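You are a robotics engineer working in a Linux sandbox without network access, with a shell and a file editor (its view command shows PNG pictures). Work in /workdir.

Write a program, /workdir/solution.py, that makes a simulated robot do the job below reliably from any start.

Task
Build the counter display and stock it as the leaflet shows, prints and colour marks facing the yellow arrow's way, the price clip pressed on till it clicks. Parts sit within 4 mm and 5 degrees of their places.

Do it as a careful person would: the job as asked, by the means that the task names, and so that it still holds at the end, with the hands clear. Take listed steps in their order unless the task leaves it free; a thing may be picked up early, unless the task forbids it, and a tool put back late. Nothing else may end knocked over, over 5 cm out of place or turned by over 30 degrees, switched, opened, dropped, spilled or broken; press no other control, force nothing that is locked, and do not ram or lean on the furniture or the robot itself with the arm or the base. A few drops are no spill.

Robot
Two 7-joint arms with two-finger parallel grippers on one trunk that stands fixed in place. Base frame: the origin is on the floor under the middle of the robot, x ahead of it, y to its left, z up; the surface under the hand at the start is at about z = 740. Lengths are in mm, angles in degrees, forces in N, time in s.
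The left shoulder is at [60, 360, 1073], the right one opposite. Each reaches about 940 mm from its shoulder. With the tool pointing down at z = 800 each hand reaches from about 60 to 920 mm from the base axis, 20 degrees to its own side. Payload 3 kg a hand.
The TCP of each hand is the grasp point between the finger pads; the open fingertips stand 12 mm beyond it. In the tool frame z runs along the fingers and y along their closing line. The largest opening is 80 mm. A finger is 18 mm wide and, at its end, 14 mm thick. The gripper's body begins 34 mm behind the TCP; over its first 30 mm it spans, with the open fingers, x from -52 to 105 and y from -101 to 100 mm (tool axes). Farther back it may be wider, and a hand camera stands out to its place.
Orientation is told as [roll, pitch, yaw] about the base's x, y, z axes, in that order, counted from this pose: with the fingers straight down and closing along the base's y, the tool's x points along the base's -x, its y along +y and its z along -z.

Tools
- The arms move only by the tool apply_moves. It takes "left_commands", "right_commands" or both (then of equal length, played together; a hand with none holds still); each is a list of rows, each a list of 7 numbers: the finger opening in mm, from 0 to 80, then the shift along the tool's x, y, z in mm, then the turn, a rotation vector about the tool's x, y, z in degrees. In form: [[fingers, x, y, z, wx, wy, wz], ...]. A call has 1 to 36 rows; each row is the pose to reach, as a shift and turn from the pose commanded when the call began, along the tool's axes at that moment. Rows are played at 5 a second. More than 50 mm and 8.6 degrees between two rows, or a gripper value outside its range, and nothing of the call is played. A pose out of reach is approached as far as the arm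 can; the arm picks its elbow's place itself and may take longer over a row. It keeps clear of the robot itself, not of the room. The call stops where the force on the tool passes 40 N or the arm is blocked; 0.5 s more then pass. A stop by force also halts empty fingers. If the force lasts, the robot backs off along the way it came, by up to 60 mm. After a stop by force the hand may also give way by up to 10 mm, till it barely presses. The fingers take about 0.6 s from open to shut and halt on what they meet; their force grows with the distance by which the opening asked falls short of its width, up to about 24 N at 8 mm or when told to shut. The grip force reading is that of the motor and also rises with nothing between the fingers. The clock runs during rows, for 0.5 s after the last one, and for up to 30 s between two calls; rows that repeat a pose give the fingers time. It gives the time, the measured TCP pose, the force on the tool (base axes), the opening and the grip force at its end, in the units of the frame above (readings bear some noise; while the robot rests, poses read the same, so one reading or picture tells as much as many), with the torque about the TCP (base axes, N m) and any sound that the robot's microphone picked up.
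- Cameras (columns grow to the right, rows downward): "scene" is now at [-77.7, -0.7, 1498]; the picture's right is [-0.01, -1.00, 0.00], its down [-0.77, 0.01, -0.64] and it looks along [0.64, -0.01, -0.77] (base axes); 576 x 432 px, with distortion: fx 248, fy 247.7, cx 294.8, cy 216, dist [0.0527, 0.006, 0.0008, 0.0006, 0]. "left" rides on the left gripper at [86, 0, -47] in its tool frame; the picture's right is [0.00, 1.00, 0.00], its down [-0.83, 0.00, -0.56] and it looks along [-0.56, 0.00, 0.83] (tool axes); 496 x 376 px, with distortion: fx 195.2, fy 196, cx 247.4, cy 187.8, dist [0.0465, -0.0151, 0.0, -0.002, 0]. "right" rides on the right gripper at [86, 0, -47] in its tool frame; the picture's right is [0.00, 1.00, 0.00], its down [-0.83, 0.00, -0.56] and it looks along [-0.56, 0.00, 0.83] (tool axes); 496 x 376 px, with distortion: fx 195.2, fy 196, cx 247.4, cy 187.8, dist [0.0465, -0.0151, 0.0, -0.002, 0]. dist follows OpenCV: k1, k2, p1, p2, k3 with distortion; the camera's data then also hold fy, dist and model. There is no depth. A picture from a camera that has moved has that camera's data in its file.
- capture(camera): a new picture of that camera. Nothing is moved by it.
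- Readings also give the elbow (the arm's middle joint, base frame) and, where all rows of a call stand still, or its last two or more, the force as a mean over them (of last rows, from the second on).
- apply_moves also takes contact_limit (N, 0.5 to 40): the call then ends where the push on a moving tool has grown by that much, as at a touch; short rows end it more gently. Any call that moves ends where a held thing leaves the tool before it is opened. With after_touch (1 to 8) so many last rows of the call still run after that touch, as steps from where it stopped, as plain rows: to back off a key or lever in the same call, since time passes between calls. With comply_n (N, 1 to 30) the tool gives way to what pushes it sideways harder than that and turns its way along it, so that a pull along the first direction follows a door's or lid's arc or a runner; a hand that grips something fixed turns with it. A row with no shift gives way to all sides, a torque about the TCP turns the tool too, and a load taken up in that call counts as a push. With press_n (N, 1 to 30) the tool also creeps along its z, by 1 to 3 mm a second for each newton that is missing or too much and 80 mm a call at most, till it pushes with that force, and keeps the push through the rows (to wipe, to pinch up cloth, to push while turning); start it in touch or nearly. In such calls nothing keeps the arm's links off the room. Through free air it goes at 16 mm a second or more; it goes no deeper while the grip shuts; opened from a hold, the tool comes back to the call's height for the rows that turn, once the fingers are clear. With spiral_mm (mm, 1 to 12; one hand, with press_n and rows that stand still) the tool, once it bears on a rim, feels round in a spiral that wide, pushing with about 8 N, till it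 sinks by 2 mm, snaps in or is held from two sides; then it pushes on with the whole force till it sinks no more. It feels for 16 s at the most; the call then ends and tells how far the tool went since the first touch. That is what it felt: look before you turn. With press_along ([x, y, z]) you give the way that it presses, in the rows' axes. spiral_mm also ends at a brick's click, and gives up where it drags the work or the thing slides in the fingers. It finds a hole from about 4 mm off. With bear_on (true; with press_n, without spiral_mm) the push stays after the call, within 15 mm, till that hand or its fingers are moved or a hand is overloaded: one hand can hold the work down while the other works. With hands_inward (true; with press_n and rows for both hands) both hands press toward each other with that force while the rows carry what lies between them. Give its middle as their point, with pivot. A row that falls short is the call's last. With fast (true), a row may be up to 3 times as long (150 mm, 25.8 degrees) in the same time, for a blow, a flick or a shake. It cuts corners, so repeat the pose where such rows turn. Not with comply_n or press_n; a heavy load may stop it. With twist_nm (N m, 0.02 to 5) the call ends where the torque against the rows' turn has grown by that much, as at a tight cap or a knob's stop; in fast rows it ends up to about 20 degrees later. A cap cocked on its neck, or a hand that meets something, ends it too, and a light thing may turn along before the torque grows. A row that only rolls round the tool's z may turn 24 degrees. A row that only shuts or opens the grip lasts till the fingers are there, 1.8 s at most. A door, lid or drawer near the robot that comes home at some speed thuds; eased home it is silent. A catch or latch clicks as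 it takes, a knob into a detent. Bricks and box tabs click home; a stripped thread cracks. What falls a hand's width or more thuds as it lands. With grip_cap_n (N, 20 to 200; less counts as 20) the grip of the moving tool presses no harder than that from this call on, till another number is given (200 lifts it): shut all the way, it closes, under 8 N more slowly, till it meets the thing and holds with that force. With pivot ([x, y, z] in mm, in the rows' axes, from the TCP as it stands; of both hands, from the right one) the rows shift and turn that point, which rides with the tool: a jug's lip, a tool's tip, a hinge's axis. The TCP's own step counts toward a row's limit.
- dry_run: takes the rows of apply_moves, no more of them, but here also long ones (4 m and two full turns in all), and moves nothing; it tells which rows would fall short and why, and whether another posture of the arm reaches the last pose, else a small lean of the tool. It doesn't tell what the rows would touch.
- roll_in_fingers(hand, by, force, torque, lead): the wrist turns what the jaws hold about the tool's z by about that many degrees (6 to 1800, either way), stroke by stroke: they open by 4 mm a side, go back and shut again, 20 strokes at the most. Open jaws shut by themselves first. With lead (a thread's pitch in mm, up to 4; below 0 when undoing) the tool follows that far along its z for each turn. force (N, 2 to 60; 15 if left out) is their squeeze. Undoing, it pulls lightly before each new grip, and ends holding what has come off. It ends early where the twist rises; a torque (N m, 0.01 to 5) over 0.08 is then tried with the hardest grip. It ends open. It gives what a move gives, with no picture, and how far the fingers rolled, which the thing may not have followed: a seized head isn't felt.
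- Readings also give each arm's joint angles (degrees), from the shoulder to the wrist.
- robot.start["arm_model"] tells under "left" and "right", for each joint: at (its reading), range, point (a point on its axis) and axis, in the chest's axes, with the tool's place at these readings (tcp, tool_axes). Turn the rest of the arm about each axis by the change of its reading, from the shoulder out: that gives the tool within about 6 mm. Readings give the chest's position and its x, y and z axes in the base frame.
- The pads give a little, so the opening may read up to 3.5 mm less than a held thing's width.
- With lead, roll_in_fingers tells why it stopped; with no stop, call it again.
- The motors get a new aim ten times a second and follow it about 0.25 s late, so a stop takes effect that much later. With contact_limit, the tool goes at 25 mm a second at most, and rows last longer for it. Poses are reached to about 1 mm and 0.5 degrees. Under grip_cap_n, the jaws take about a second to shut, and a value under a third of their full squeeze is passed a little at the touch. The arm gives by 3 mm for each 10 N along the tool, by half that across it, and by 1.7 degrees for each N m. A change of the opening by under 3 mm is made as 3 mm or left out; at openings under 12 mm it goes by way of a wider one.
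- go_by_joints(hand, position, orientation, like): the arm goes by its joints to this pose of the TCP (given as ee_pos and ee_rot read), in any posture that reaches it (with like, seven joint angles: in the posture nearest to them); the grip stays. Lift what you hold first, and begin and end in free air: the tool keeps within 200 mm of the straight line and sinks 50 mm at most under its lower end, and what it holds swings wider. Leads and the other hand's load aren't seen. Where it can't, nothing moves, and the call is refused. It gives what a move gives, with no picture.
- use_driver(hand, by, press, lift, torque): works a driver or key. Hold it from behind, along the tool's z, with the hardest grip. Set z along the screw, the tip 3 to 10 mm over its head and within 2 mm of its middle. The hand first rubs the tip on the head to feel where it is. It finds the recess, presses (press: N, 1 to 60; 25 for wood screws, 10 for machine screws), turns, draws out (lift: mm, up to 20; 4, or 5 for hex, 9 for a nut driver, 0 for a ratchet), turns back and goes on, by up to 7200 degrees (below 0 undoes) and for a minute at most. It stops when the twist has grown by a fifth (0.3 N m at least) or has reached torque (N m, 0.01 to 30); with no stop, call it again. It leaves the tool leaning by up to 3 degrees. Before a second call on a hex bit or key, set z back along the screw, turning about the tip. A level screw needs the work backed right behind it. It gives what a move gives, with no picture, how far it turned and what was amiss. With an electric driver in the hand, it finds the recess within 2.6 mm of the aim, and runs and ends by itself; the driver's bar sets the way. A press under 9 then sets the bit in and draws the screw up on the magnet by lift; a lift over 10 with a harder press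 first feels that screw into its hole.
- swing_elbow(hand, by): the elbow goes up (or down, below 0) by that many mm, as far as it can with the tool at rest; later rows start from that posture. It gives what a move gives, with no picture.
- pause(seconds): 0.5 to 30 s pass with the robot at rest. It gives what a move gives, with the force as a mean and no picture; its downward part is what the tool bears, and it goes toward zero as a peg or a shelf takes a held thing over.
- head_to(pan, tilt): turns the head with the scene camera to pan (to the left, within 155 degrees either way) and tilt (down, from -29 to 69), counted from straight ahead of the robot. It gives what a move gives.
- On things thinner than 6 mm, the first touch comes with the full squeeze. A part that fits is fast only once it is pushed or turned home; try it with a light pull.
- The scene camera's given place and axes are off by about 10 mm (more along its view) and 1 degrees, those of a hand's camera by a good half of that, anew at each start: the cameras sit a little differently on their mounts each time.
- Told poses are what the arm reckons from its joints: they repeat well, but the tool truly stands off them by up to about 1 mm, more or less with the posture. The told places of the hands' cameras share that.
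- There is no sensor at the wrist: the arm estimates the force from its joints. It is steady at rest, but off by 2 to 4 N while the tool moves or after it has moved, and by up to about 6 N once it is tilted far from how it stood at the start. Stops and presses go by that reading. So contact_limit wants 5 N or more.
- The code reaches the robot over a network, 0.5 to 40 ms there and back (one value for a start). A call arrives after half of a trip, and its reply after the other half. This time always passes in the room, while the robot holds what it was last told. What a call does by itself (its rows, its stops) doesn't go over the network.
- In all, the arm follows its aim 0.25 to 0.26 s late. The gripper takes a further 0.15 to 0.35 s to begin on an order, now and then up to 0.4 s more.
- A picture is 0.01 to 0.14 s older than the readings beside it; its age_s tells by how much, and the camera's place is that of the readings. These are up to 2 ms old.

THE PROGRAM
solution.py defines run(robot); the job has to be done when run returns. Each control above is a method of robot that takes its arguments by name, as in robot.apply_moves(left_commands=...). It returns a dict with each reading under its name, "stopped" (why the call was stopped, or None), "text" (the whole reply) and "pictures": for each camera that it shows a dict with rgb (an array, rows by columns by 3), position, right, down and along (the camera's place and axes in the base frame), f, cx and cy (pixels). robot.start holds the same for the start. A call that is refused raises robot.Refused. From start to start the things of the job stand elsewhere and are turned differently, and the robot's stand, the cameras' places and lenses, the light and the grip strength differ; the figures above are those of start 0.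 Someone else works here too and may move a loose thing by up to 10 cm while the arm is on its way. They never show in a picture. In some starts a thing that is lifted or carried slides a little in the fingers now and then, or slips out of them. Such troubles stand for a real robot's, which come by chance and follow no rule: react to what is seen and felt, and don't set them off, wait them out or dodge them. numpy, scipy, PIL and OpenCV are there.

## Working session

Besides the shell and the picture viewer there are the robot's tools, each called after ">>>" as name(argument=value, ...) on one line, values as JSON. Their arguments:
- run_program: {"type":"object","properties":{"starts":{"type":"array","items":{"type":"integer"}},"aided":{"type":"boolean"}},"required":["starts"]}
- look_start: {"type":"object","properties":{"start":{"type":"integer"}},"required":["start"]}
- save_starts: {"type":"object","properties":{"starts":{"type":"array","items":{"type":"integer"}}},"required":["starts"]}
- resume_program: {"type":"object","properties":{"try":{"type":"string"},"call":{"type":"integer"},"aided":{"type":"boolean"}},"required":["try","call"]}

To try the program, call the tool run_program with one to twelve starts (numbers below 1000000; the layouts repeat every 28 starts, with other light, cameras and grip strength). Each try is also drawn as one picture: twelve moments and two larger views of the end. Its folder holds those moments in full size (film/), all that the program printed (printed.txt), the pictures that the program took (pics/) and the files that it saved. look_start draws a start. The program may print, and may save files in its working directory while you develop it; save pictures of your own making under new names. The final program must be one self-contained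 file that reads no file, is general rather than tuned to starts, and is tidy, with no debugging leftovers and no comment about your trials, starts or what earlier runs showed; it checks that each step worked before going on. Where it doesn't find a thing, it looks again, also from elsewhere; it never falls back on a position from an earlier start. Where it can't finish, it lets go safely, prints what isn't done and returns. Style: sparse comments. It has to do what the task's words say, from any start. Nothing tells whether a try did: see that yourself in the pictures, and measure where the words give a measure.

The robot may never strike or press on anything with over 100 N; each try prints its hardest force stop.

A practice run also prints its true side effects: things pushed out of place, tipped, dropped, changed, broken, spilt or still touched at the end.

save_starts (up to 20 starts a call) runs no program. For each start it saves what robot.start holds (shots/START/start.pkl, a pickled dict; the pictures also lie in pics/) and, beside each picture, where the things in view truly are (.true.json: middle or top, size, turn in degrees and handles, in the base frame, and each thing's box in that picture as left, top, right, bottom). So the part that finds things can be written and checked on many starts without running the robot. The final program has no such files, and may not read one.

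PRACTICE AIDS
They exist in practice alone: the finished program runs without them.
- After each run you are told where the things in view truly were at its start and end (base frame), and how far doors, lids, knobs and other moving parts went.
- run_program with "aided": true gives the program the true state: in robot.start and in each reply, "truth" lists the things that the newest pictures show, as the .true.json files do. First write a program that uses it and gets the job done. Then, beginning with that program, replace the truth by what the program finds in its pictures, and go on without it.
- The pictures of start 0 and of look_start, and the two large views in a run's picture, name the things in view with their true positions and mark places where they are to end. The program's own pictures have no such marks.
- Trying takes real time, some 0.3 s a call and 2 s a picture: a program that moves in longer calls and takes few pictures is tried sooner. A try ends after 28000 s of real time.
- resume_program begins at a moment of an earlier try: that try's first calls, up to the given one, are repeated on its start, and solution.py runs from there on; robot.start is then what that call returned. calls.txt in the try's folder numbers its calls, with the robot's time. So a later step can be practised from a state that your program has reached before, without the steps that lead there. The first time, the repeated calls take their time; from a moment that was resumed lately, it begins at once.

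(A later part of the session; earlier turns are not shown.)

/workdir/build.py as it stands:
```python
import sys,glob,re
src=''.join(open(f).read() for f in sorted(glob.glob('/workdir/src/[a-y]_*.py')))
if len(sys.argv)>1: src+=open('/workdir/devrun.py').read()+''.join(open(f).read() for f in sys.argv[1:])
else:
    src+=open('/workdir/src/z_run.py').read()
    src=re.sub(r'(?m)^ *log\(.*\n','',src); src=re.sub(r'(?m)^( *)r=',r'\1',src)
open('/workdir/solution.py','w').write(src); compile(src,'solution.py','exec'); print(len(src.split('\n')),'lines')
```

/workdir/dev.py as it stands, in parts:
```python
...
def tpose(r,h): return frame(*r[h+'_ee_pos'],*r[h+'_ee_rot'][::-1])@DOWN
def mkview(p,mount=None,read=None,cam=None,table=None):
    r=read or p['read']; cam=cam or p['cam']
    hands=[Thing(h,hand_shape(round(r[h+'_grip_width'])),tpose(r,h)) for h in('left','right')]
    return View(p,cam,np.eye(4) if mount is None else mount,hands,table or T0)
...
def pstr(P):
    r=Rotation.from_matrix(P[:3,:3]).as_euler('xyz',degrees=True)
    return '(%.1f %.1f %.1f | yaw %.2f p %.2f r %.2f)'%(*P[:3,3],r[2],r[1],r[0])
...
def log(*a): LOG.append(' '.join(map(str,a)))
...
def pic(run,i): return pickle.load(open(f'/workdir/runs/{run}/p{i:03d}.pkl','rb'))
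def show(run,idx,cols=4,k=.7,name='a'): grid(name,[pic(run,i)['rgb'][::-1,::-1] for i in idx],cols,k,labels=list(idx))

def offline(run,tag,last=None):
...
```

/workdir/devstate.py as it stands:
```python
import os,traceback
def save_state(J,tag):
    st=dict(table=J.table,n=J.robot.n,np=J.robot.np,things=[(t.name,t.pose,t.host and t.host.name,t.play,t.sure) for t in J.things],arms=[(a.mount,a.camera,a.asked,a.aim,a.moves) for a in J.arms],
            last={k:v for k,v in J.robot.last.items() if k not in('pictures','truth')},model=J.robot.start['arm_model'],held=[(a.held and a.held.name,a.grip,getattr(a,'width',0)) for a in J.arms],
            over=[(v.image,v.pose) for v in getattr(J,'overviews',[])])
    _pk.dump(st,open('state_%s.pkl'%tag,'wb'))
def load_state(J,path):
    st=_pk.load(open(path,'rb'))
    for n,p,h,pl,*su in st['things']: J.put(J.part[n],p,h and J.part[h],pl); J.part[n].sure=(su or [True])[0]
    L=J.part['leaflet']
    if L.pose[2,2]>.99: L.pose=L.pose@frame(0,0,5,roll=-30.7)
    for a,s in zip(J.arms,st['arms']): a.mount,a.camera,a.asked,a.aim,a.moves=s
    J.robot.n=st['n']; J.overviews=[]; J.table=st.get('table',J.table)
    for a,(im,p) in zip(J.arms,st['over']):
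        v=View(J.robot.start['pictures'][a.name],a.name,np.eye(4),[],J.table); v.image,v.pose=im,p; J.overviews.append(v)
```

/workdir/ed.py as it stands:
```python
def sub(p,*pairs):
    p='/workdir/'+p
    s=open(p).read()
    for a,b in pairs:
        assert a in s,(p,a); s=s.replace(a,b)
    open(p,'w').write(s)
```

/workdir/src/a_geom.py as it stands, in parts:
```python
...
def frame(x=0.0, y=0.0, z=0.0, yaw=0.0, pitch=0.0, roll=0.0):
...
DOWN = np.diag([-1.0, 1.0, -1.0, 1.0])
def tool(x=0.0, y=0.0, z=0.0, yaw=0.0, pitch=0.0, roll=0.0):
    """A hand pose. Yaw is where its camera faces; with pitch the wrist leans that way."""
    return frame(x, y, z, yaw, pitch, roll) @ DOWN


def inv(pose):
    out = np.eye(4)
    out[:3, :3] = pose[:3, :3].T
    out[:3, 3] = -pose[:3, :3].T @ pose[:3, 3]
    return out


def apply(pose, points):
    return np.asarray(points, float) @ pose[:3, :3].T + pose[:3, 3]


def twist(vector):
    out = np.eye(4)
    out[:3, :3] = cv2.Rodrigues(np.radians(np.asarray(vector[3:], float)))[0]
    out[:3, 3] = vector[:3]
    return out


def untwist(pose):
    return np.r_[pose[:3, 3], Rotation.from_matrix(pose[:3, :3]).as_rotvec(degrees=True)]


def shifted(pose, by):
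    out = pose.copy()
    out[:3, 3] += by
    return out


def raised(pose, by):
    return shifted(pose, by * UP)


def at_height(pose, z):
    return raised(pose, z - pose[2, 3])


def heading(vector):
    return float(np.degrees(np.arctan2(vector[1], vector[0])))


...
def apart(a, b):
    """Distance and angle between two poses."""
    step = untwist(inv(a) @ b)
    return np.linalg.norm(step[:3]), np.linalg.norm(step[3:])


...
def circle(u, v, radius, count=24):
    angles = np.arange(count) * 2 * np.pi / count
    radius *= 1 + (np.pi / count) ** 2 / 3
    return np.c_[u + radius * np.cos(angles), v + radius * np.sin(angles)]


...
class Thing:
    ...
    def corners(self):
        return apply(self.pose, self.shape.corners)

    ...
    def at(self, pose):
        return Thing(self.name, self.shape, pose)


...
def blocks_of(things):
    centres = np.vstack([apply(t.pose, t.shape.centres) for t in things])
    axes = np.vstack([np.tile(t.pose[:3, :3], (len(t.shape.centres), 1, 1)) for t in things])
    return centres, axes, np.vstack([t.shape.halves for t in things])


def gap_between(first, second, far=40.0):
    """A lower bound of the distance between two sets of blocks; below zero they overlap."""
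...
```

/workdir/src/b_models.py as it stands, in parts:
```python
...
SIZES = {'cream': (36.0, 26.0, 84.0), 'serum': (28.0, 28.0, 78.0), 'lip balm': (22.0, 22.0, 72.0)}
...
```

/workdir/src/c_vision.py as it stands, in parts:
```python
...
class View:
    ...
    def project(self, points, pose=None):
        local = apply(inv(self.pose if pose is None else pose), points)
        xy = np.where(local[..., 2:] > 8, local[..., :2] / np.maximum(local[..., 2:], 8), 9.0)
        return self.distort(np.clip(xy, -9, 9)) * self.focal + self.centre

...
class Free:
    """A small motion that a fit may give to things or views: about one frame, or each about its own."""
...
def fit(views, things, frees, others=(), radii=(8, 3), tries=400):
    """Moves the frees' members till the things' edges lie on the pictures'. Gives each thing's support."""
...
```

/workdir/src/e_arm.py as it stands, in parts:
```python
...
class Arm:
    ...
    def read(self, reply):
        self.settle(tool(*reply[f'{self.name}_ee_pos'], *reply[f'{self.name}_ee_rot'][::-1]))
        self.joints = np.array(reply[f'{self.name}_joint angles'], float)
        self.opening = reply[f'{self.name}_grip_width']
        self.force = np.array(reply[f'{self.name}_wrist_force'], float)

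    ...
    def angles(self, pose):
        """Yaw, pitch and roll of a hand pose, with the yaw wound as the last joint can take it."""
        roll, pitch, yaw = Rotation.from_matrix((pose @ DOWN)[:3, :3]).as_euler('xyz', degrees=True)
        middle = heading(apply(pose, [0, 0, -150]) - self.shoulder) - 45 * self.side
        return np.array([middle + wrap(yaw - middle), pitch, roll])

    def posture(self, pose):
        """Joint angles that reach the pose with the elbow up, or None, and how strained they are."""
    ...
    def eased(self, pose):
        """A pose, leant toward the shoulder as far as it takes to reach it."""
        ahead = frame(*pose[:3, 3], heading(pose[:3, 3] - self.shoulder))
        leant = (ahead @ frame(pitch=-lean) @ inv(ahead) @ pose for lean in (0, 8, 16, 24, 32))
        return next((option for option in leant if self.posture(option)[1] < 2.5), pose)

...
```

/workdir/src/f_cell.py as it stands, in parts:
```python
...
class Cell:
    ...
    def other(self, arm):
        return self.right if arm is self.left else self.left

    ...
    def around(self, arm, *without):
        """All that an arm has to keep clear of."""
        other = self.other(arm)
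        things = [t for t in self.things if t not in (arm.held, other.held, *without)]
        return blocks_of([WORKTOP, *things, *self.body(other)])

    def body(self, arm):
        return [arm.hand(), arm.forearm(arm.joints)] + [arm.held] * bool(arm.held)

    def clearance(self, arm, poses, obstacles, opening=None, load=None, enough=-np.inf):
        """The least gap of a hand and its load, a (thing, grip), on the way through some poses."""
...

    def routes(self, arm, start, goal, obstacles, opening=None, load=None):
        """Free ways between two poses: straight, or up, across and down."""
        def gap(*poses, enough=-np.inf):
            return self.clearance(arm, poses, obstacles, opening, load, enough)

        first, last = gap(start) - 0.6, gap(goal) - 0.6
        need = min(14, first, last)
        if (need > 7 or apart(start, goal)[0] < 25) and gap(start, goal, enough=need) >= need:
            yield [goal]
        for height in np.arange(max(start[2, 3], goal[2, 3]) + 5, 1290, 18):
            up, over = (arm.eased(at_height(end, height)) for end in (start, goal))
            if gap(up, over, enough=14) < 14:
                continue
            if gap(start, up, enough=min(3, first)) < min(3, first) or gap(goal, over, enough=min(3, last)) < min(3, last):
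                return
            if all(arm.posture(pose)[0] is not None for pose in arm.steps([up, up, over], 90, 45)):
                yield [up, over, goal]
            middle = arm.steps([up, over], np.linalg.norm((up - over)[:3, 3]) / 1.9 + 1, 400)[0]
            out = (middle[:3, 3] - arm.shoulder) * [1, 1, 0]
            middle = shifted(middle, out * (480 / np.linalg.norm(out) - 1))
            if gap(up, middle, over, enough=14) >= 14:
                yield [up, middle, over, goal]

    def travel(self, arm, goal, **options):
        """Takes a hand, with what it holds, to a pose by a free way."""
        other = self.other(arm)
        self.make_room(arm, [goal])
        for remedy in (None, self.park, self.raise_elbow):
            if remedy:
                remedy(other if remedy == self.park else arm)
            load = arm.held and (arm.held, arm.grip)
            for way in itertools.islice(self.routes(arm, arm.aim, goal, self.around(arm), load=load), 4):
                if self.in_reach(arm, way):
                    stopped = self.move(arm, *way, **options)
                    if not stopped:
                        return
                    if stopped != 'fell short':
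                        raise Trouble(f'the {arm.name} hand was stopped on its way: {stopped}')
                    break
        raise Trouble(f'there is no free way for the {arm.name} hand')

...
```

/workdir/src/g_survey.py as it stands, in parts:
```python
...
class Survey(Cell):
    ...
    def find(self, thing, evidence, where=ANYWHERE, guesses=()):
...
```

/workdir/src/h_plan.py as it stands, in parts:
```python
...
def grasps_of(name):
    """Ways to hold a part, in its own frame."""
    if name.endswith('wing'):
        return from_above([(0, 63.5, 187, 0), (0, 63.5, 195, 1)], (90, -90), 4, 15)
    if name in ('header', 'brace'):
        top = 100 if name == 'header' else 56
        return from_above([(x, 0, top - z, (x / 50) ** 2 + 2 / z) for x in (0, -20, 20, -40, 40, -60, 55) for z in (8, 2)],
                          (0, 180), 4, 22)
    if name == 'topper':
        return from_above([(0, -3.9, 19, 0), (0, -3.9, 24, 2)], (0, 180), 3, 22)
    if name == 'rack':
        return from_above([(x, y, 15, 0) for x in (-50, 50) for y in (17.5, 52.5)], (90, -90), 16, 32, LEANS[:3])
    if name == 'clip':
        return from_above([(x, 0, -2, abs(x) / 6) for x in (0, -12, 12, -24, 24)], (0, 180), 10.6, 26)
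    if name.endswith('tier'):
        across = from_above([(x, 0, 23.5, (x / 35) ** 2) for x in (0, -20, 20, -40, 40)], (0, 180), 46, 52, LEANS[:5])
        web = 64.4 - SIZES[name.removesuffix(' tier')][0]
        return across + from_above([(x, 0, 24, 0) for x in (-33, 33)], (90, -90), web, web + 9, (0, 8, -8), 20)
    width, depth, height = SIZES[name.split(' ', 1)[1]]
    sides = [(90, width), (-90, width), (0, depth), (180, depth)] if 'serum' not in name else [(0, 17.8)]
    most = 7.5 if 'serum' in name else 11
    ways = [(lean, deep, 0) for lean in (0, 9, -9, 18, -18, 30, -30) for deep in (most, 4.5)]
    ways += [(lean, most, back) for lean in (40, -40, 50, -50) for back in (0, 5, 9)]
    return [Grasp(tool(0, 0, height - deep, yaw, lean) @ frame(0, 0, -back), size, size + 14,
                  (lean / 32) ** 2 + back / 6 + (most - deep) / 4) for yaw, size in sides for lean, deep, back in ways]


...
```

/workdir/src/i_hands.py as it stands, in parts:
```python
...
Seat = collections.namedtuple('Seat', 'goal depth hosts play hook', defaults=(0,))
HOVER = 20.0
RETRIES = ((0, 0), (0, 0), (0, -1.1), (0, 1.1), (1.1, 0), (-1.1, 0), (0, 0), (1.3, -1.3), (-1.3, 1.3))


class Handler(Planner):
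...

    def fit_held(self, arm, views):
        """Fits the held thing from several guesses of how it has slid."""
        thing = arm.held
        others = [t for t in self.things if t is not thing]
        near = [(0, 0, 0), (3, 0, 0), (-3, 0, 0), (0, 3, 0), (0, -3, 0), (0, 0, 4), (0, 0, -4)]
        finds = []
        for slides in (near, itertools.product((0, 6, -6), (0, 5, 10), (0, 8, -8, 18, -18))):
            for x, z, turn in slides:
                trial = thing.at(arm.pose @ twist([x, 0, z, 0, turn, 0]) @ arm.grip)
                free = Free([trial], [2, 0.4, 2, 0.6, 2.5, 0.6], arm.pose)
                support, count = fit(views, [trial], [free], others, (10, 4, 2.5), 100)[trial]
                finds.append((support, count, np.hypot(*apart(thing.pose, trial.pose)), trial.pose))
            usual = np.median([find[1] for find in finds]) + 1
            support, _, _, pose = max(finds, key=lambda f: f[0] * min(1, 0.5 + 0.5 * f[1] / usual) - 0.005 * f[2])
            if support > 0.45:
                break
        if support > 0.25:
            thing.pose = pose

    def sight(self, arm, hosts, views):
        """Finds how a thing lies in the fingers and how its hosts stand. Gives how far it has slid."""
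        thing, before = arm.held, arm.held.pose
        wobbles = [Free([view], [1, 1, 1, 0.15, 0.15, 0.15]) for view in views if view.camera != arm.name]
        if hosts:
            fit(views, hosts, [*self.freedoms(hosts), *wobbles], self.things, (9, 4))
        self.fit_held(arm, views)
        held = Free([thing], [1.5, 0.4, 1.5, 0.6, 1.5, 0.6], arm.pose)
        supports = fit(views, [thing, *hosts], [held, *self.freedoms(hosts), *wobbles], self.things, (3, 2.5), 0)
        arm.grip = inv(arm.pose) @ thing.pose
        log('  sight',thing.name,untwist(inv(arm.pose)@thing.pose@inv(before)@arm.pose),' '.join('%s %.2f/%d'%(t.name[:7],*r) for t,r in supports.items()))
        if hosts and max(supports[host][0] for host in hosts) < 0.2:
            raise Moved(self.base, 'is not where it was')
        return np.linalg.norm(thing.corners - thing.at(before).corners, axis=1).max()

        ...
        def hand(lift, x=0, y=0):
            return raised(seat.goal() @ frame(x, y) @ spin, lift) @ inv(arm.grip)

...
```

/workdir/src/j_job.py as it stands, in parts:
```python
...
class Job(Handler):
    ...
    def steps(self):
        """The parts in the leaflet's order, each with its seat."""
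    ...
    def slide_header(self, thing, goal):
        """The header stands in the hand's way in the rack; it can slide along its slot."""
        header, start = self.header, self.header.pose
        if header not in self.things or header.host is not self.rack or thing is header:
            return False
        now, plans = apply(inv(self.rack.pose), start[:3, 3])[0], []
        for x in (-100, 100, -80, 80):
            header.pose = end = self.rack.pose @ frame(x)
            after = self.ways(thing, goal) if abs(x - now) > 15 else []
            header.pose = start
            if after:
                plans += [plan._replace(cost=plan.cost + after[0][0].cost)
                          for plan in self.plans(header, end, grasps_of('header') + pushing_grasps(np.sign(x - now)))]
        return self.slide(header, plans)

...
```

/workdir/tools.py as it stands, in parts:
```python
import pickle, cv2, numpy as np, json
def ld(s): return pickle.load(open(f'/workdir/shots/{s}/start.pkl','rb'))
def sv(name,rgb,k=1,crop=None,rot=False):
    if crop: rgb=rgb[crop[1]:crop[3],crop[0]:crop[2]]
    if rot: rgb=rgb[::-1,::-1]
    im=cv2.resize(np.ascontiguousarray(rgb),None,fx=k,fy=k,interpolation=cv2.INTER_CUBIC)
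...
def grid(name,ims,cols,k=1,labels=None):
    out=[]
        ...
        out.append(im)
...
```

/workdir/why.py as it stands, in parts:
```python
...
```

View /workdir/runs/028_start9/film.png

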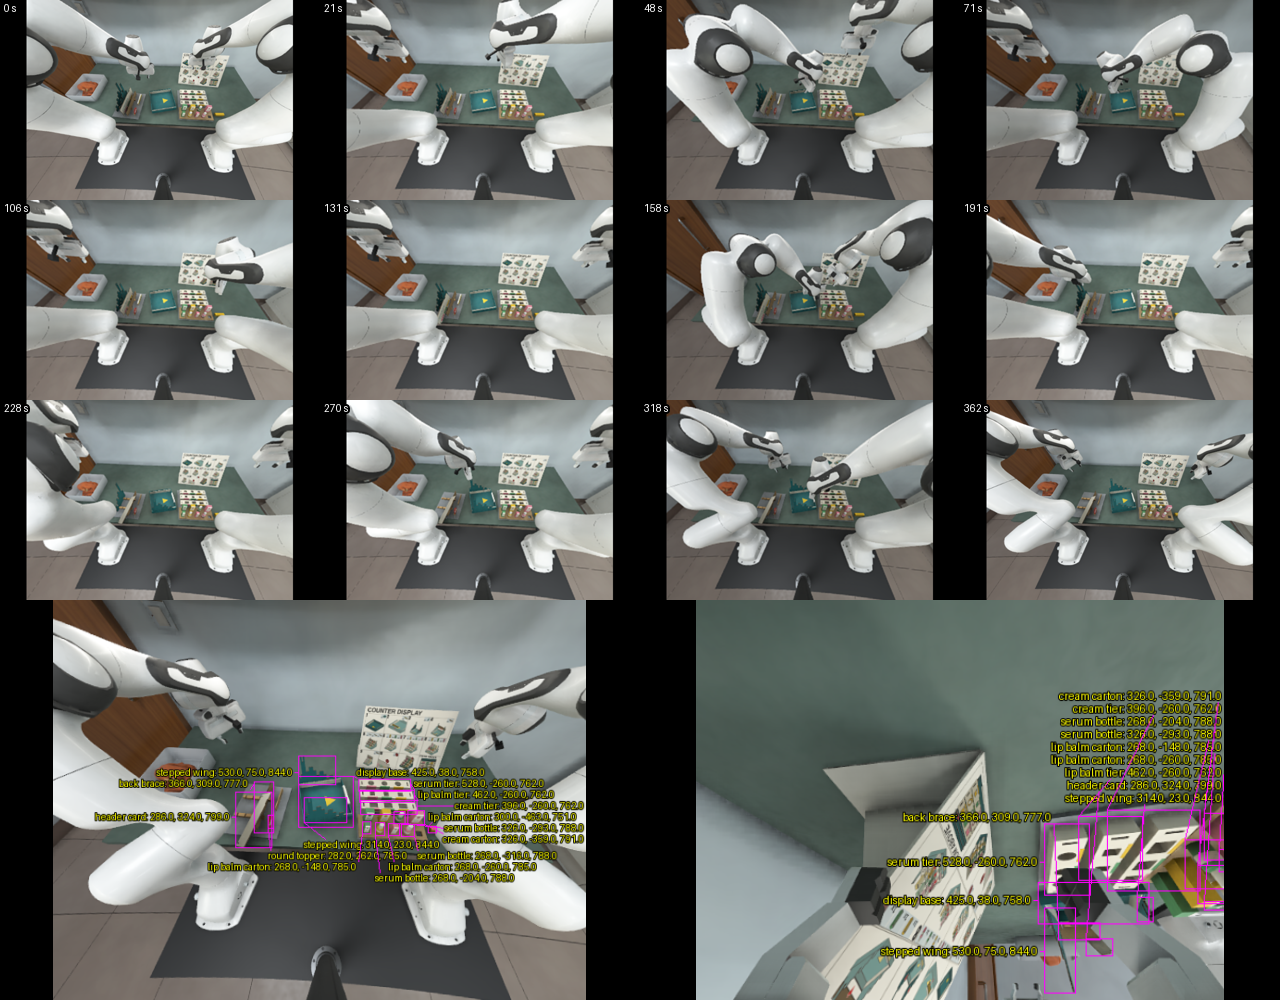

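```bash
cd /workdir; sed -n '/step 0/,/sight clip/p' runs/028_start9/log.txt | grep -v dry | cut -c1-150 | head -24; sed -n '/step 1 /,/recheck/p;/step 2 /,/recheck/p;/step 3 /,/recheck/p' runs/028_start9/log.txt | grep capture
```

```text
== step 0 clip call 59
  plan header right 11.5 (144.0 0.0 98.0 | 90.0 -30.0 0.0) of 19
#61 apply r t108 n2 [347.4, -364.9, 1030.6] [60.0, 23.9, 0.2] w 0.0 F [-2.9, 0.7, -1.9]  
#63 apply r t112 n19 [511.3, 333.9, 896.0] [85.3, -29.7, 0.1] w 0.0 F [0.7, 1.9, 0.3]  
#64 capture right -> p017
  recheck header 0.64 [-0.9  0.2  0.  -0.4  0.   0.1]
#65 apply r t114 n1 [510.4, 335.5, 874.1] [85.3, -29.2, -0.1] w 0.0 F [0.7, 0.8, 0.1]  
#66 apply r t117 n15 [510.9, 335.5, 847.3] [85.3, -29.2, -0.1] w 0.0 F [1.6, -0.4, 1.6] {'contact_limit': 8} 
#67 apply r t122 n24 [412.0, 342.0, 849.1] [85.1, -29.4, -0.5] w 0.0 F [11.6, 1.3, 2.1] {'contact_limit': 18} 
#68 apply r t123 n2 [413.2, 342.3, 848.8] [85.3, -29.4, -0.3] w 0.0 F [8.2, 0.5, 1.2]  
#69 apply r t125 n2 [411.1, 342.7, 870.3] [85.4, -29.4, -0.3] w 0.0 F [5.5, -0.5, -0.6] {'contact_limit': 12} 
#70 apply r t126 n3 [407.7, 343.4, 896.6] [85.4, -29.3, 0.1] w 0.0 F [0.2, 0.0, -0.2]  
#72 apply r t131 n23 [431.5, -569.4, 1140.2] [0.3, -0.2, -0.1] w 0.0 F [-0.7, 0.7, -0.8]  
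  plan clip left 3.7 (12.0 0.0 -2.0 | 0.0 0.0 0.0) of 8
#74 apply l t132 n2 [430.2, 570.1, 1140.4] [-0.2, 0.2, -0.2] w 25.8 F [-0.3, 0.4, 0.4]  
#76 apply l t138 n23 [428.0, 251.1, 826.7] [-4.7, -0.2, 0.0] w 25.8 F [0.2, 0.5, -1.4]  
#77 capture left -> p018
  recheck clip 0.88 [ 0.5 -0.   0.1  0.1  0.  -0. ]
#78 apply l t138 n1 [427.6, 251.1, 803.5] [-4.7, 0.0, 0.1] w 25.8 F [-0.8, 1.0, 1.7]  
#79 apply l t142 n17 [428.3, 251.0, 776.5] [-4.7, 0.0, 0.1] w 25.8 F [0.0, 0.0, 0.4] {'contact_limit': 8} 
#80 apply l t144 n2 [428.3, 251.0, 776.4] [-4.7, 0.0, 0.1] w 10.2 F [0.1, 0.0, 0.4]  
#81 apply l t145 n4 [428.3, 251.1, 790.8] [-4.7, 0.0, 0.1] w 10.2 F [0.5, 0.4, -2.8] {'contact_limit': 20} 
#83 apply l t149 n17 [459.4, -66.2, 817.9] [13.0, -0.1, 0.0] w 10.2 F [0.0, -0.1, 0.6]  
#84 apply r t151 n2 [431.5, -568.9, 1140.6] [0.3, -0.1, -0.1] w 79.8 F [-1.5, -2.8, -1.0]  
#111 capture left -> p022
#142 capture left -> p028
#169 capture left -> p034
```

```bash
cd /workdir; python - <<'E'
from dev import *
show('028_start9',[17,18,22,34],2,1.0)
E
```

```text
(no output)
```

View /workdir/v/a.png

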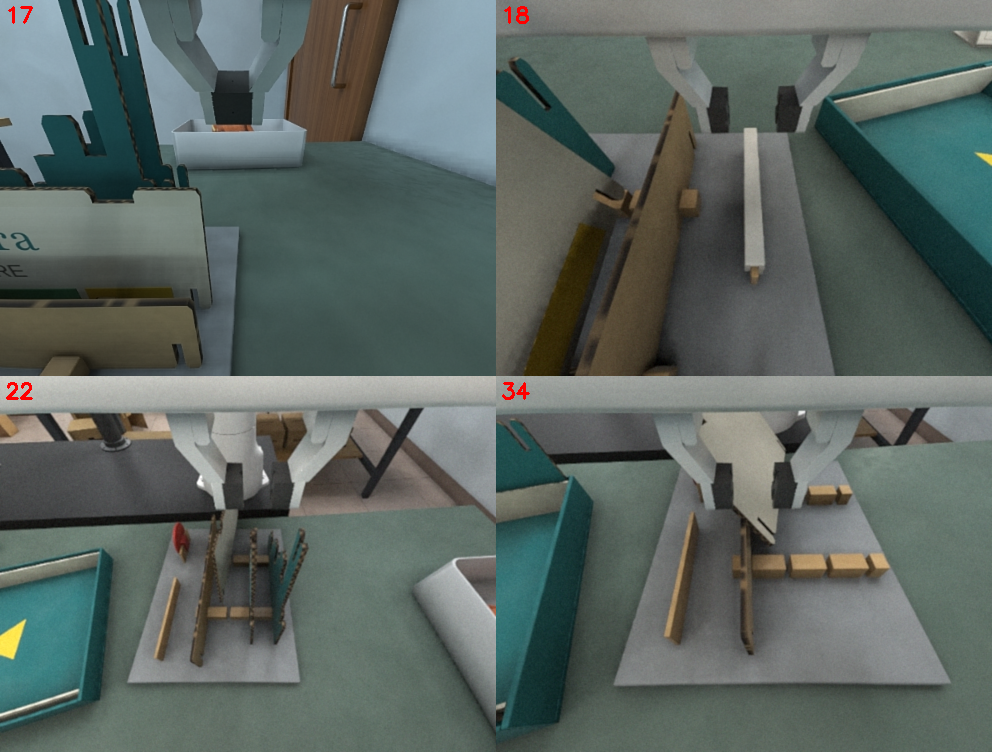

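```bash
cd /workdir; for s in 7 23; do sed -n '/step 0/,/plan clip/p' runs/028_start$s/log.txt | grep -v dry | cut -c1-130 | sed -n '2p;8,11p'; done; python - <<'E'
from dev import *
J=offline('028_start9',0)
ims=[]
for i in(22,34,28):
    p=pic('028_start9',i); v=mkview(p,J.left.mount); im=cv2.resize(np.clip(v.image,0,255).astype('u1'),None,fx=3,fy=3)
    for z,r,c in((740,80,(255,0,0)),(790,80,(0,255,0)),(840,80,(0,0,255)),(740,0,(255,255,0))):
        for q in v.project(np.c_[circle(60,360,r,60),np.full(60,z)]): cv2.circle(im,tuple(int(k) for k in (q+.5)*3),1,c,-1)
    ims.append(im[::-1,::-1][:600,400:1100])
grid('a',ims,3,.7)
E
```

```text
#50 apply r t85 n12 [430.2, -570.0, 1139.7] [-0.2, 0.0, 0.2] w 80.2 F [-0.6, 1.9, 0.6]  
#56 apply l t95 n1 [535.3, 402.7, 873.8] [88.0, -30.0, 0.0] w 0.0 F [-0.1, 0.5, 2.3]  
#57 apply l t99 n17 [536.0, 402.6, 846.9] [88.0, -29.9, 0.0] w 0.0 F [0.0, 0.1, 2.2] {'contact_limit': 8} 
#58 apply l t104 n24 [428.7, 406.1, 847.1] [88.0, -29.9, 0.0] w 0.0 F [0.9, 0.6, 1.4] {'contact_limit': 18} 
#59 apply l t105 n2 [432.3, 405.3, 847.0] [88.0, -29.9, 0.0] w 0.0 F [-0.9, 0.3, 1.1]  
  plan header right 14.4 (144.0 0.0 98.0 | 90.0 -45.0 0.0) of 5
#55 apply r t92 n17 [512.7, 405.0, 847.6] [93.7, -44.0, -0.2] w 0.0 F [-0.9, -2.3, 0.9] {'contact_limit': 8} 
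#56 apply r t98 n24 [410.6, 398.6, 848.6] [93.6, -44.1, -0.5] w 0.0 F [5.8, -1.0, 0.4] {'contact_limit': 18} 
#57 apply r t98 n2 [411.4, 398.7, 848.0] [93.7, -44.0, -0.3] w 0.0 F [2.8, -0.4, 0.1]  
#58 apply r t100 n2 [409.4, 399.3, 869.4] [93.7, -44.0, -0.2] w 0.0 F [0.3, -1.8, -1.0] {'contact_limit': 12} 
```

View /workdir/v/a.png

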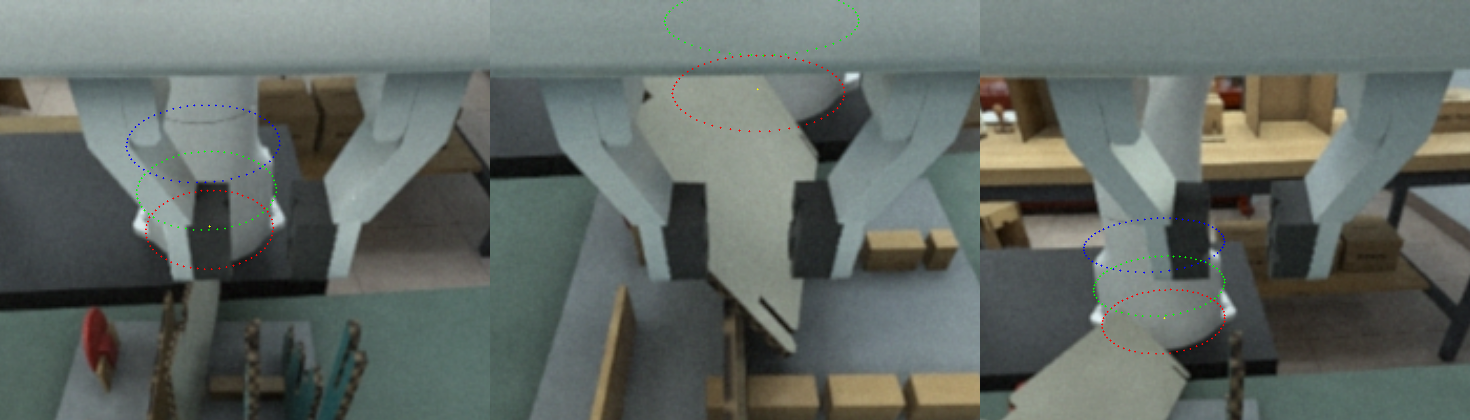

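```bash
cd /workdir; python why.py 028_start10 8 8; python - <<'E'
from dev import *
J=offline('028_start10',8)
for t in J.things:
    if t.name.endswith(tuple(SIZES)) or t.name in('tray','base'): print(t.name,pstr(t.pose))
E
sed -n '/step 8/,$p' runs/028_start10/log.txt | cut -c1-170 | head -30
```

```text
green cream (332.0 -50.4 749.0 | yaw -90.13 p 0.00 r 0.00) -> (445.0 137.4 858.7 | yaw -89.19 p 0.15 r -0.12)
  pick ('l', 90) {'OK': 10, 'xyellow': 10, 'xcream ': 2, 'xfar wi': 4}
  pick ('l', -90) {'OK': 9, 'xyellow': 7, 'xgreen ': 4, 'xcream ': 2, 'xfar wi': 4}
  pick ('l', 0) {'OK': 12, 'xyellow': 7, 'xlip ba': 7}
  pick ('l', 180) {'OK': 11, 'xcream ': 7, 'xgreen ': 8}
  pick ('r', 90) {'OK': 7, 'xyellow': 10, 'ik': 3, 'xcream ': 2, 'xfar wi': 4}
  pick ('r', -90) {'OK': 9, 'xyellow': 7, 'xgreen ': 4, 'xcream ': 2, 'xfar wi': 4}
  pick ('r', 0) {'ik': 3, 'OK': 9, 'xyellow': 7, 'xlip ba': 7}
  pick ('r', 180) {'OK': 11, 'xcream ': 7, 'xgreen ': 8}
  place ('l', 90) {'OK': 12, 'xpink c': 12, 'ik': 1, 'strain': 1}
  place ('l', -90) {'OK': 14, 'xpink c': 12}
  place ('l', 0) {'OK': 21, 'xpink c': 4, 'xcream ': 1}
  place ('l', 180) {'OK': 13, 'ik': 4, 'xpink c': 7, 'xcream ': 2}
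  place ('r', 90) {'OK': 14, 'xpink c': 12}
  place ('r', -90) {'OK': 14, 'xpink c': 12}
  place ('r', 0) {'OK': 21, 'xpink c': 4, 'xcream ': 1}
  place ('r', 180) {'OK': 17, 'xpink c': 7, 'xcream ': 2}
[('l', np.float64(0.7)), ('l', np.float64(0.8)), ('l', np.float64(0.9)), ('l', np.float64(1.1)), ('r', np.float64(1.4)), ('r', np.float64(1.5)), ('r', np.float64(1.6)), ('r', np.float64(1.9)), ('l', np.float64(2.1)), ('l', np.float64(2.3)), ('l', np.float64(2.3)), ('l', np.float64(2.5))]
tray (401.1 -149.7 749.0 | yaw -90.20 p 0.00 r 0.00)
base (403.8 137.0 740.0 | yaw -89.52 p 0.00 r 0.00)
pink cream (444.0 200.1 858.5 | yaw -87.96 p -2.01 r 0.11)
green cream (332.0 -50.4 749.0 | yaw -90.13 p 0.00 r 0.00)
yellow cream (331.8 -116.3 749.0 | yaw -89.88 p 0.00 r 0.00)
pink serum (274.0 -205.5 749.0 | yaw -137.74 p 0.00 r 0.00)
green serum (331.8 -182.5 749.0 | yaw 2.49 p 0.00 r 0.00)
yellow serum (273.9 -93.4 749.0 | yaw -89.92 p 0.00 r 0.00)
pink lip balm (273.7 -149.4 749.0 | yaw -90.06 p 0.00 r 0.00)
green lip balm (274.0 -37.5 749.0 | yaw -89.34 p 0.00 r 0.00)
yellow lip balm (232.3 -314.6 740.0 | yaw -45.89 p 0.00 r 0.00)
== step 8 green cream call 350
FAIL Trouble('there is no way to take the green cream') fetch:2200 < install:2220 < run:2315
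```

```bash
cd /workdir; cat > t21.py <<'E'
from why import *
J=offline('028_start10',8); t,seat=list(J.steps())[8]
for a in J.arms:
    print(a.name,pstr(a.aim@DOWN),a.opening,a.joints,sorted((round(float(gap_between(blocks_of([a.hand()]),blocks_of([o]))),1),o.name) for o in J.things+J.body(J.other(a)))[:3])
    ob=J.around(a); print([round(float(J.clearance(a,[raised(a.aim,h)],ob)),1) for h in range(0,200,15)])
    print(len(list(J.routes(a,a.aim,tool(430,570*a.side,1140),ob))))
E
python t21.py; sed -n '/step 7/,/step 8/p' runs/028_start10/log.txt | cut -c1-150 | tail -12
```

```text
left (583.4 165.8 1185.9 | yaw 165.00 p -1.00 r 0.00) 79.9 [  14.6   -0.2    5.8  101.5    0.1   79.7 -174.6] [(19.8, 'right'), (29.5, 'forearm'), (40.0, 'base')]
[19.7, 20.8, 23.6, 28.1, 32.7, 37.2, 40.0, 40.0, 40.0, 40.0, 40.0, 40.0, 40.0, 40.0]
0
right (445.8 203.3 981.0 | yaw 92.04 p 17.56 r 1.30) 39.6 [ 40.4  42.2  26.4  71.2 -24.6  87.1 -23.7] [(19.8, 'left'), (24.7, 'pink cream'), (40.0, 'base')]
[19.9, 16.4, 13.3, -1.7, -16.7, -31.7, -46.7, -61.7, -76.7, -91.7, -106.7, -120.8, -120.8, -117.9]
0
#344 apply r t585 n2 [445.8, 203.1, 930.5] [92.0, 17.5, 1.3] w 25.5 F [0.0, 0.3, 1.1]  
#345 capture left -> p064
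#346 capture right -> p065
  sight pink cream [ 1.3  0.1 -0.5 -0.5  1.1 -0.3] pink cr 0.70/120 base 0.53/208 cream t 0.75/492 lip bal 0.72/321 serum t 0.76/369
  sits pink cream [3.1 0.  0.  0.1 1.5 0.5]
#347 apply r t587 n2 [445.8, 203.1, 930.4] [92.1, 17.5, 1.3] w 39.6 F [0.0, 0.0, 0.4]  
#348 apply r t588 n2 [445.9, 203.3, 953.5] [92.1, 17.5, 1.3] w 39.6 F [-1.3, 0.0, -2.2] {'contact_limit': 12} 
#349 apply r t589 n3 [445.9, 203.4, 981.4] [92.1, 17.5, 1.3] w 39.6 F [-0.1, -0.1, -0.4]  
#350 capture right -> p066
  placed pink cream 0.79/79
  sits pink cream [3.3 0.  0.4 0.2 2.2 1.2]
== step 8 green cream call 350
```

```bash
cd /workdir; python - <<'E'
from ed import sub
s=open('src/f_cell.py').read()
a=s.index("        for height in np.arange(max(start"); b=s.index("    def travel")
s=s[:a]+'''        levels = [[arm.eased(at_height(end, height)) for end in (start, goal)]
                  for height in np.arange(max(start[2, 3], goal[2, 3]) + 5, 1290, 18)]
        for detour in (False, True):
            for up, over in levels[::1 + 2 * detour]:
                ways = [[up, stop, over] for stop in self.detours(arm, up, over)] if detour else [[up, over]]
                ways = (way for way in ways if gap(*way, enough=14) >= 14)
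                for way in ways:
                    if (gap(start, up, enough=min(3, first)) < min(3, first)
                            or gap(goal, over, enough=min(3, last)) < min(3, last)):
                        break
                    if all(arm.posture(pose)[0] is not None for pose in arm.steps([up, *way], 90, 45)):
                        yield [*way, goal]

'''+s[b:]
open('/tmp/f_try.py','w').write(s)
E
sed -n '/step 10/,/step 11/p' runs/028_start14/log.txt | grep -v "dry\|apply" | cut -c1-150 | head -24;  sed -n '/step 11/,/step 12/p' runs/028_start23/log.txt | grep -v "dry\|apply" | cut -c1-150 | head -12
```

```text
== step 10 pink serum call 385
  plan pink serum right 2.6 (0.0 0.0 70.5 | 0.0 30.0 0.0) of 43
#394 capture right -> p076
  recheck pink serum 0.56 [-0.1  0.1  0.   0.   0.  -0. ]
  search pink serum [(713, 0.58), (700, 0.57)]
#404 capture left -> p077
#405 capture right -> p078
  sight pink serum [-0.6  0.8  0.4  0.3 -0.2  0.1] pink se 0.33/124 base 0.53/167 cream t 0.61/314 lip bal 0.69/167 serum t 0.72/300
  lowered pink serum left -0.6
#409 capture left -> p079
#410 capture right -> p080
  sight pink serum [-2.9 -0.1  1.5  0.1 -2.   0. ] pink se 0.43/66 base 0.57/174 cream t 0.74/221 lip bal 0.66/190 serum t 0.72/289
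  sits pink serum [1.1 4.1 3.2 1.9 0.  0. ]
#413 capture left -> p081
#414 capture right -> p082
  sight pink serum [ 1.8  0.2 -1.1 -0.2 -1.  -0.2] pink se 0.28/116 base 0.54/174 cream t 0.67/330 lip bal 0.71/156 serum t 0.70/303
#417 pause r t655 n0 [449.3, 86.2, 911.4] [90.9, 33.0, 0.1] w 17.2 F [2.6, 2.5, 1.7] {'seconds': 0.5} 
  lowered pink serum left 18.2
#420 capture left -> p083
#421 capture right -> p084
  sight pink serum [ 0.6 -0.2 -0.  -0.   2.6  0. ] pink se 0.34/119 base 0.55/173 cream t 0.68/356 lip bal 0.69/168 serum t 0.72/298
#423 capture left -> p085
#424 capture right -> p086
  sight pink serum [ 0.3  0.1 -0.3  0.2  0.3  0.1] pink se 0.37/124 base 0.52/176 cream t 0.66/348 lip bal 0.70/163 serum t 0.74/292
== step 11 green serum call 403
  plan green serum right 2.4 (0.0 0.0 70.5 | 0.0 30.0 0.0) of 44
#412 capture right -> p085
  recheck green serum 0.57 [ 0.3 -0.   0.   0.   0.  -0. ]
  search green serum [(941, 0.6), (898, 0.58)]
#423 capture left -> p086
#424 capture right -> p087
  sight green serum [ 1.9  0.6 -2.3  0.3 -6.   0.2] green s 0.34/115 base 0.30/217 cream t 0.60/358 lip bal 0.73/177 serum t 0.63/309
#426 capture left -> p088
#427 capture right -> p089
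  sight green serum [-4.9  0.1  3.  -0.1  2.  -0.1] green s 0.40/124 base 0.38/211 cream t 0.43/340 lip bal 0.73/187 serum t 0.64/312
#429 capture left -> p090
```

```bash
cd /workdir; python - <<'E'
from dev import *
ims=[]
for run,idx,z in(('028_start14',(77,78,79,80),0),('028_start23',(86,87,88,89),0)):
  J=offline(run,0)
  for i in idx:
    p=pic(run,i); a=getattr(J,p['cam']); v=mkview(p,a.mount); c=v.project(apply(tpose(p['read'],'right'),[0,0,25]))
    im=cv2.resize(np.pad(p['rgb'],((100,100),(100,100),(0,0)))[int(c[1])+40:int(c[1])+160,int(c[0])+50:int(c[0])+150],None,fx=3.5,fy=3.5,interpolation=cv2.INTER_CUBIC)
    ims.append(im[::-1,::-1])
grid('a',ims,4,1)
E
```

```text
(no output)
```

View /workdir/v/a.png

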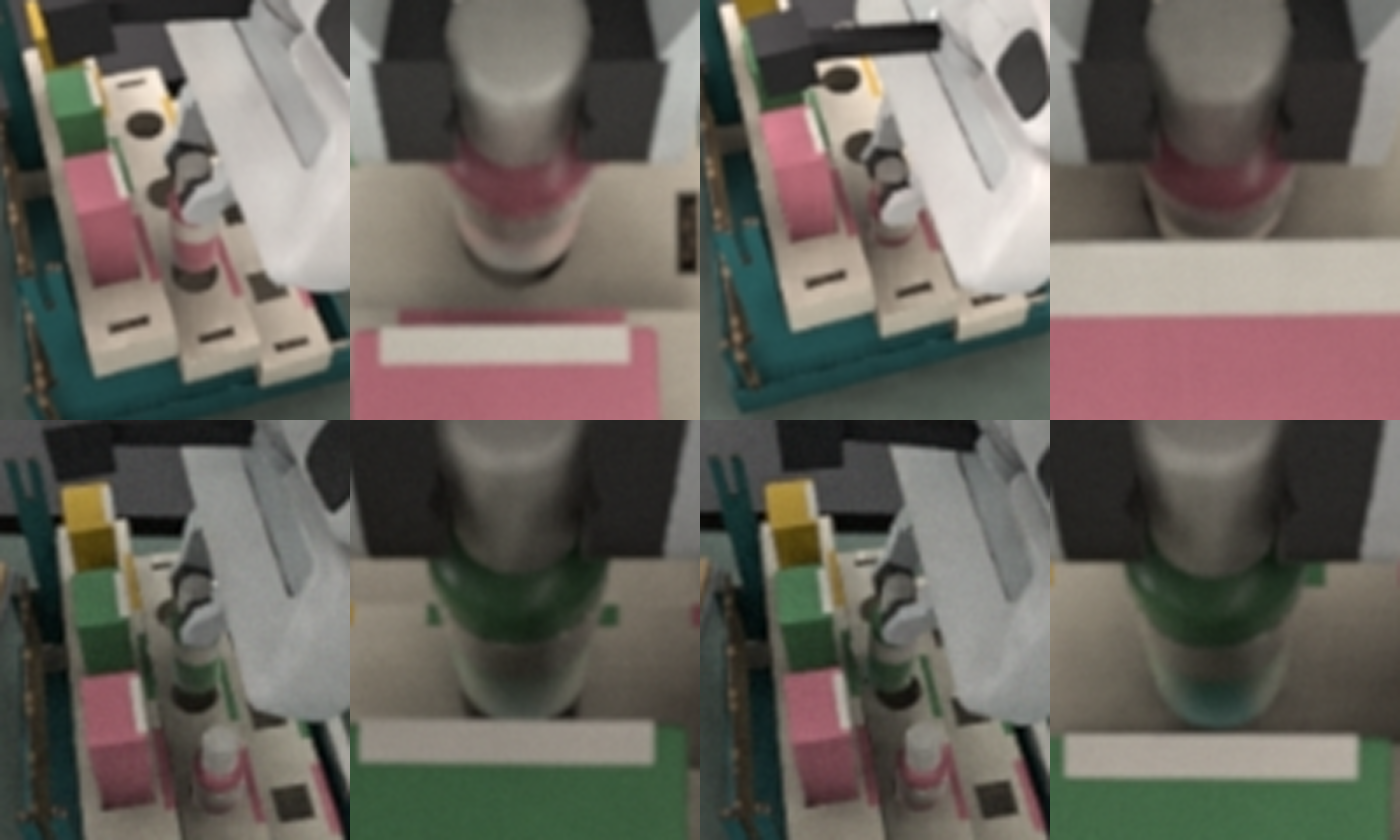

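```bash
cd /workdir; python - <<'E'
from ed import sub
s=open('src/f_cell.py').read()
a=s.index("    def routes("); b=s.index("    def travel")
s=s[:a]+'''    def routes(self, arm, start, goal, obstacles, opening=None, load=None):
        """Free ways between two poses: straight, or up, across and down, if need be with a detour."""
        def free(need, *poses):
            return self.clearance(arm, poses, obstacles, opening, load, need) >= need

        def across(*way):
            if free(14, *way) and all(arm.posture(pose)[0] is not None for pose in arm.steps([way[0], *way], 90, 45)):
                yield [*way, goal]

        first, last = (self.clearance(arm, [end], obstacles, opening, load) - 0.6 for end in (start, goal))
        need = min(14, first, last)
        if (need > 7 or apart(start, goal)[0] < 25) and free(need, start, goal):
            yield [goal]
        levels = []
        for height in np.arange(max(start[2, 3], goal[2, 3]) + 5, 1290, 18):
            up, over = (arm.eased(at_height(end, height)) for end in (start, goal))
            if not (free(min(3, first), start, up) and free(min(3, last), goal, over)):
                break
            levels.append((up, over))
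            yield from across(up, over)
            middle = arm.steps([up, over], np.linalg.norm((up - over)[:3, 3]) / 1.9 + 1, 400)[0]
            out = (middle[:3, 3] - arm.shoulder) * [1, 1, 0]
            yield from across(up, shifted(middle, out * (480 / np.linalg.norm(out) - 1)), over)
        for (up, over), end, (x, y) in itertools.product(levels[::3], (0, 1), circle(0, 0, 160, 8)):
            yield from across(up, arm.eased(shifted((up, over)[end], np.array([x, y, 0]))), over)

'''+s[b:]
open('src/f_cell.py','w').write(s)
sub('src/h_plan.py',("(lean / 32) ** 2 + back / 6","((lean + 8) / 32) ** 2 + back / 6"))
sub('src/j_job.py',("""        for x in (-100, 100, -80, 80):
            header.pose = end = self.rack.pose @ frame(x)
            after = self.ways(thing, goal) if abs(x - now) > 15 else []
""","""        for x in (-100, 100, -88, -80, 80, -74):
            header.pose = end = self.rack.pose @ frame(x)
            clear = header.corners[:, 0].min() > self.left.shoulder[0] + 100
            after = self.ways(thing, goal) if clear and abs(x - now) > 15 else []
"""))
sub('src/e_arm.py',("""        roll, pitch, yaw = Rotation.from_matrix((pose @ DOWN)[:3, :3]).as_euler('xyz', degrees=True)
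""","""        turn = pose @ DOWN
        yaw, pitch, roll = heading(turn[:, 0]), heading([np.hypot(*turn[:2, 0]), -turn[2, 0]]), heading(turn[2, 2:0:-1])
"""))
s=open('src/i_hands.py').read()
a=s.index("    def fit_held("); b=s.index("    def sight(")
s=s[:a]+'''    def fit_held(self, arm, views):
        """Fits the held thing from several guesses of how it has slid; it has slid only if that fits plainly better."""
        thing = arm.held
        others = [t for t in self.things if t is not thing]
        still = thing.at(thing.pose)
        best, usual = fit(views, [still], [Free([still], FIRMLY, arm.pose)], others, (3, 2.5), 0)[still]
        near = [(0, 0, 0), (3, 0, 0), (-3, 0, 0), (0, 3, 0), (0, -3, 0), (0, 0, 4), (0, 0, -4)]
        finds = [(best + 0.05, thing.pose)]
        for slides in (near, itertools.product((0, 6, -6), (0, 5, 10), (0, 8, -8, 18, -18))):
            for x, z, turn in slides:
                trial = thing.at(arm.pose @ twist([x, 0, z, 0, turn, 0]) @ arm.grip)
                free = Free([trial], [2, 0.4, 2, 0.6, 2.5, 0.6], arm.pose)
                support, count = fit(views, [trial], [free], others, (10, 4, 2.5), 100)[trial]
                finds.append((support * min(1, 0.5 + 0.5 * count / (usual + 1))
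                              - 0.005 * np.hypot(*apart(thing.pose, trial.pose)), trial.pose))
            support, pose = max(finds, key=lambda find: find[0])
            if support > 0.4:
                break
        log('  held still %.2f slid %.2f'%(best,max(f[0] for f in finds[1:])),untwist(inv(arm.pose)@max(finds[1:],key=lambda f:f[0])[1]@inv(thing.pose)@arm.pose))
        if support > 0.25:
            thing.pose = pose

'''+s[b:]
s=s.replace("held = Free([thing], [1.5, 0.4, 1.5, 0.6, 1.5, 0.6], arm.pose)","held = Free([thing], FIRMLY, arm.pose)").replace("HOVER = 20.0\n","HOVER = 20.0\nFIRMLY = (0.5, 0.3, 0.5, 0.4, 0.5, 0.4)\n")
open('src/i_hands.py','w').write(s)
open('devstate.py','a').write('''
_sight=Job.sight
def _sight2(J,arm,hosts,views):
    d=dict(np=J.robot.np,nv=len(views),cams=[v.camera for v in views],arm=arm.name,held=arm.held.name,hosts=[h.name for h in hosts],grip=arm.grip,poses=[a.pose for a in J.arms],joints=[a.joints for a in J.arms],
        things=[(t.name,t.pose,t.host and t.host.name,t.play) for t in J.things],shape=(arm.held.shape.high-arm.held.shape.low)/(arm.held.usual.high-arm.held.usual.low))
    r=_sight(J,arm,hosts,views); d['after']={t.name:t.pose for t in J.things}
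    _pk.dump(d,open('sight_%03d.pkl'%d['np'],'wb')); return r
Job.sight=_sight2
''')
E
python - <<'E'
from dev import *
a=offline('028_start10',8).left
P=tool(400,100,900,37,21,-13); print(a.angles(P))
J=offline('028_start10',8); a=J.left; t=time.time(); print([pstr(p@DOWN) for p in next(J.routes(a,a.aim,tool(430,570,1140),J.around(a)))],time.time()-t)
E
./kk.sh 024_start5 025_start9 026_start23 024_start0; python build.py cfg.py devstate.py x3.py
```

```text
[ 37.  21. -13.]
['(583.4 165.8 1280.9 | yaw 165.00 p -1.00 r 0.00)', '(540.0 368.5 1280.9 | yaw -97.50 p -0.50 r 0.00)', '(430.0 570.0 1280.9 | yaw 0.00 p 0.00 r 0.00)', '(430.0 570.0 1140.0 | yaw 0.00 p 0.00 r 0.00)'] 0.06153154373168945
025_start9 Hl17+l6 l4 l1 Hl10+l10!!brace:NOWAY brace(fetch<install) r2 r1 r23+r1 l3 l2 l2 r4 r2 l2 l4+r1 l4 r6+r1 l1 l3 50s
026_start23 Hl17+l5 l2 l1 Hl10+l10!!brace:NOWAY brace(fetch<install) r2 r1 l2 l4 r1 l2 l3 l3 r2 l5 l3 r5 l1 r4 58s
024_start5 Hl2+l1 l1 Hl2+Hl2+Hl2+Hl2+Hl2+Hl2+Hl2+Hl2+Hl2!!far wing:the far wing does not get to its place(install) Hl4+l7!!brace:NOWAY brace(fetch<install) r2 r0 r22+r1 r1 r0 r0 r1 r1 r0 r2 r1 r5+r1 l1 r2 175s
024_start0 r10+r6 l1 l0 Hl6+l4 r2 r0 r22+r1 r2 r1 r1 r2 r1 r1 l3 l2 r3 l2 l2 90s
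2338 lines
```

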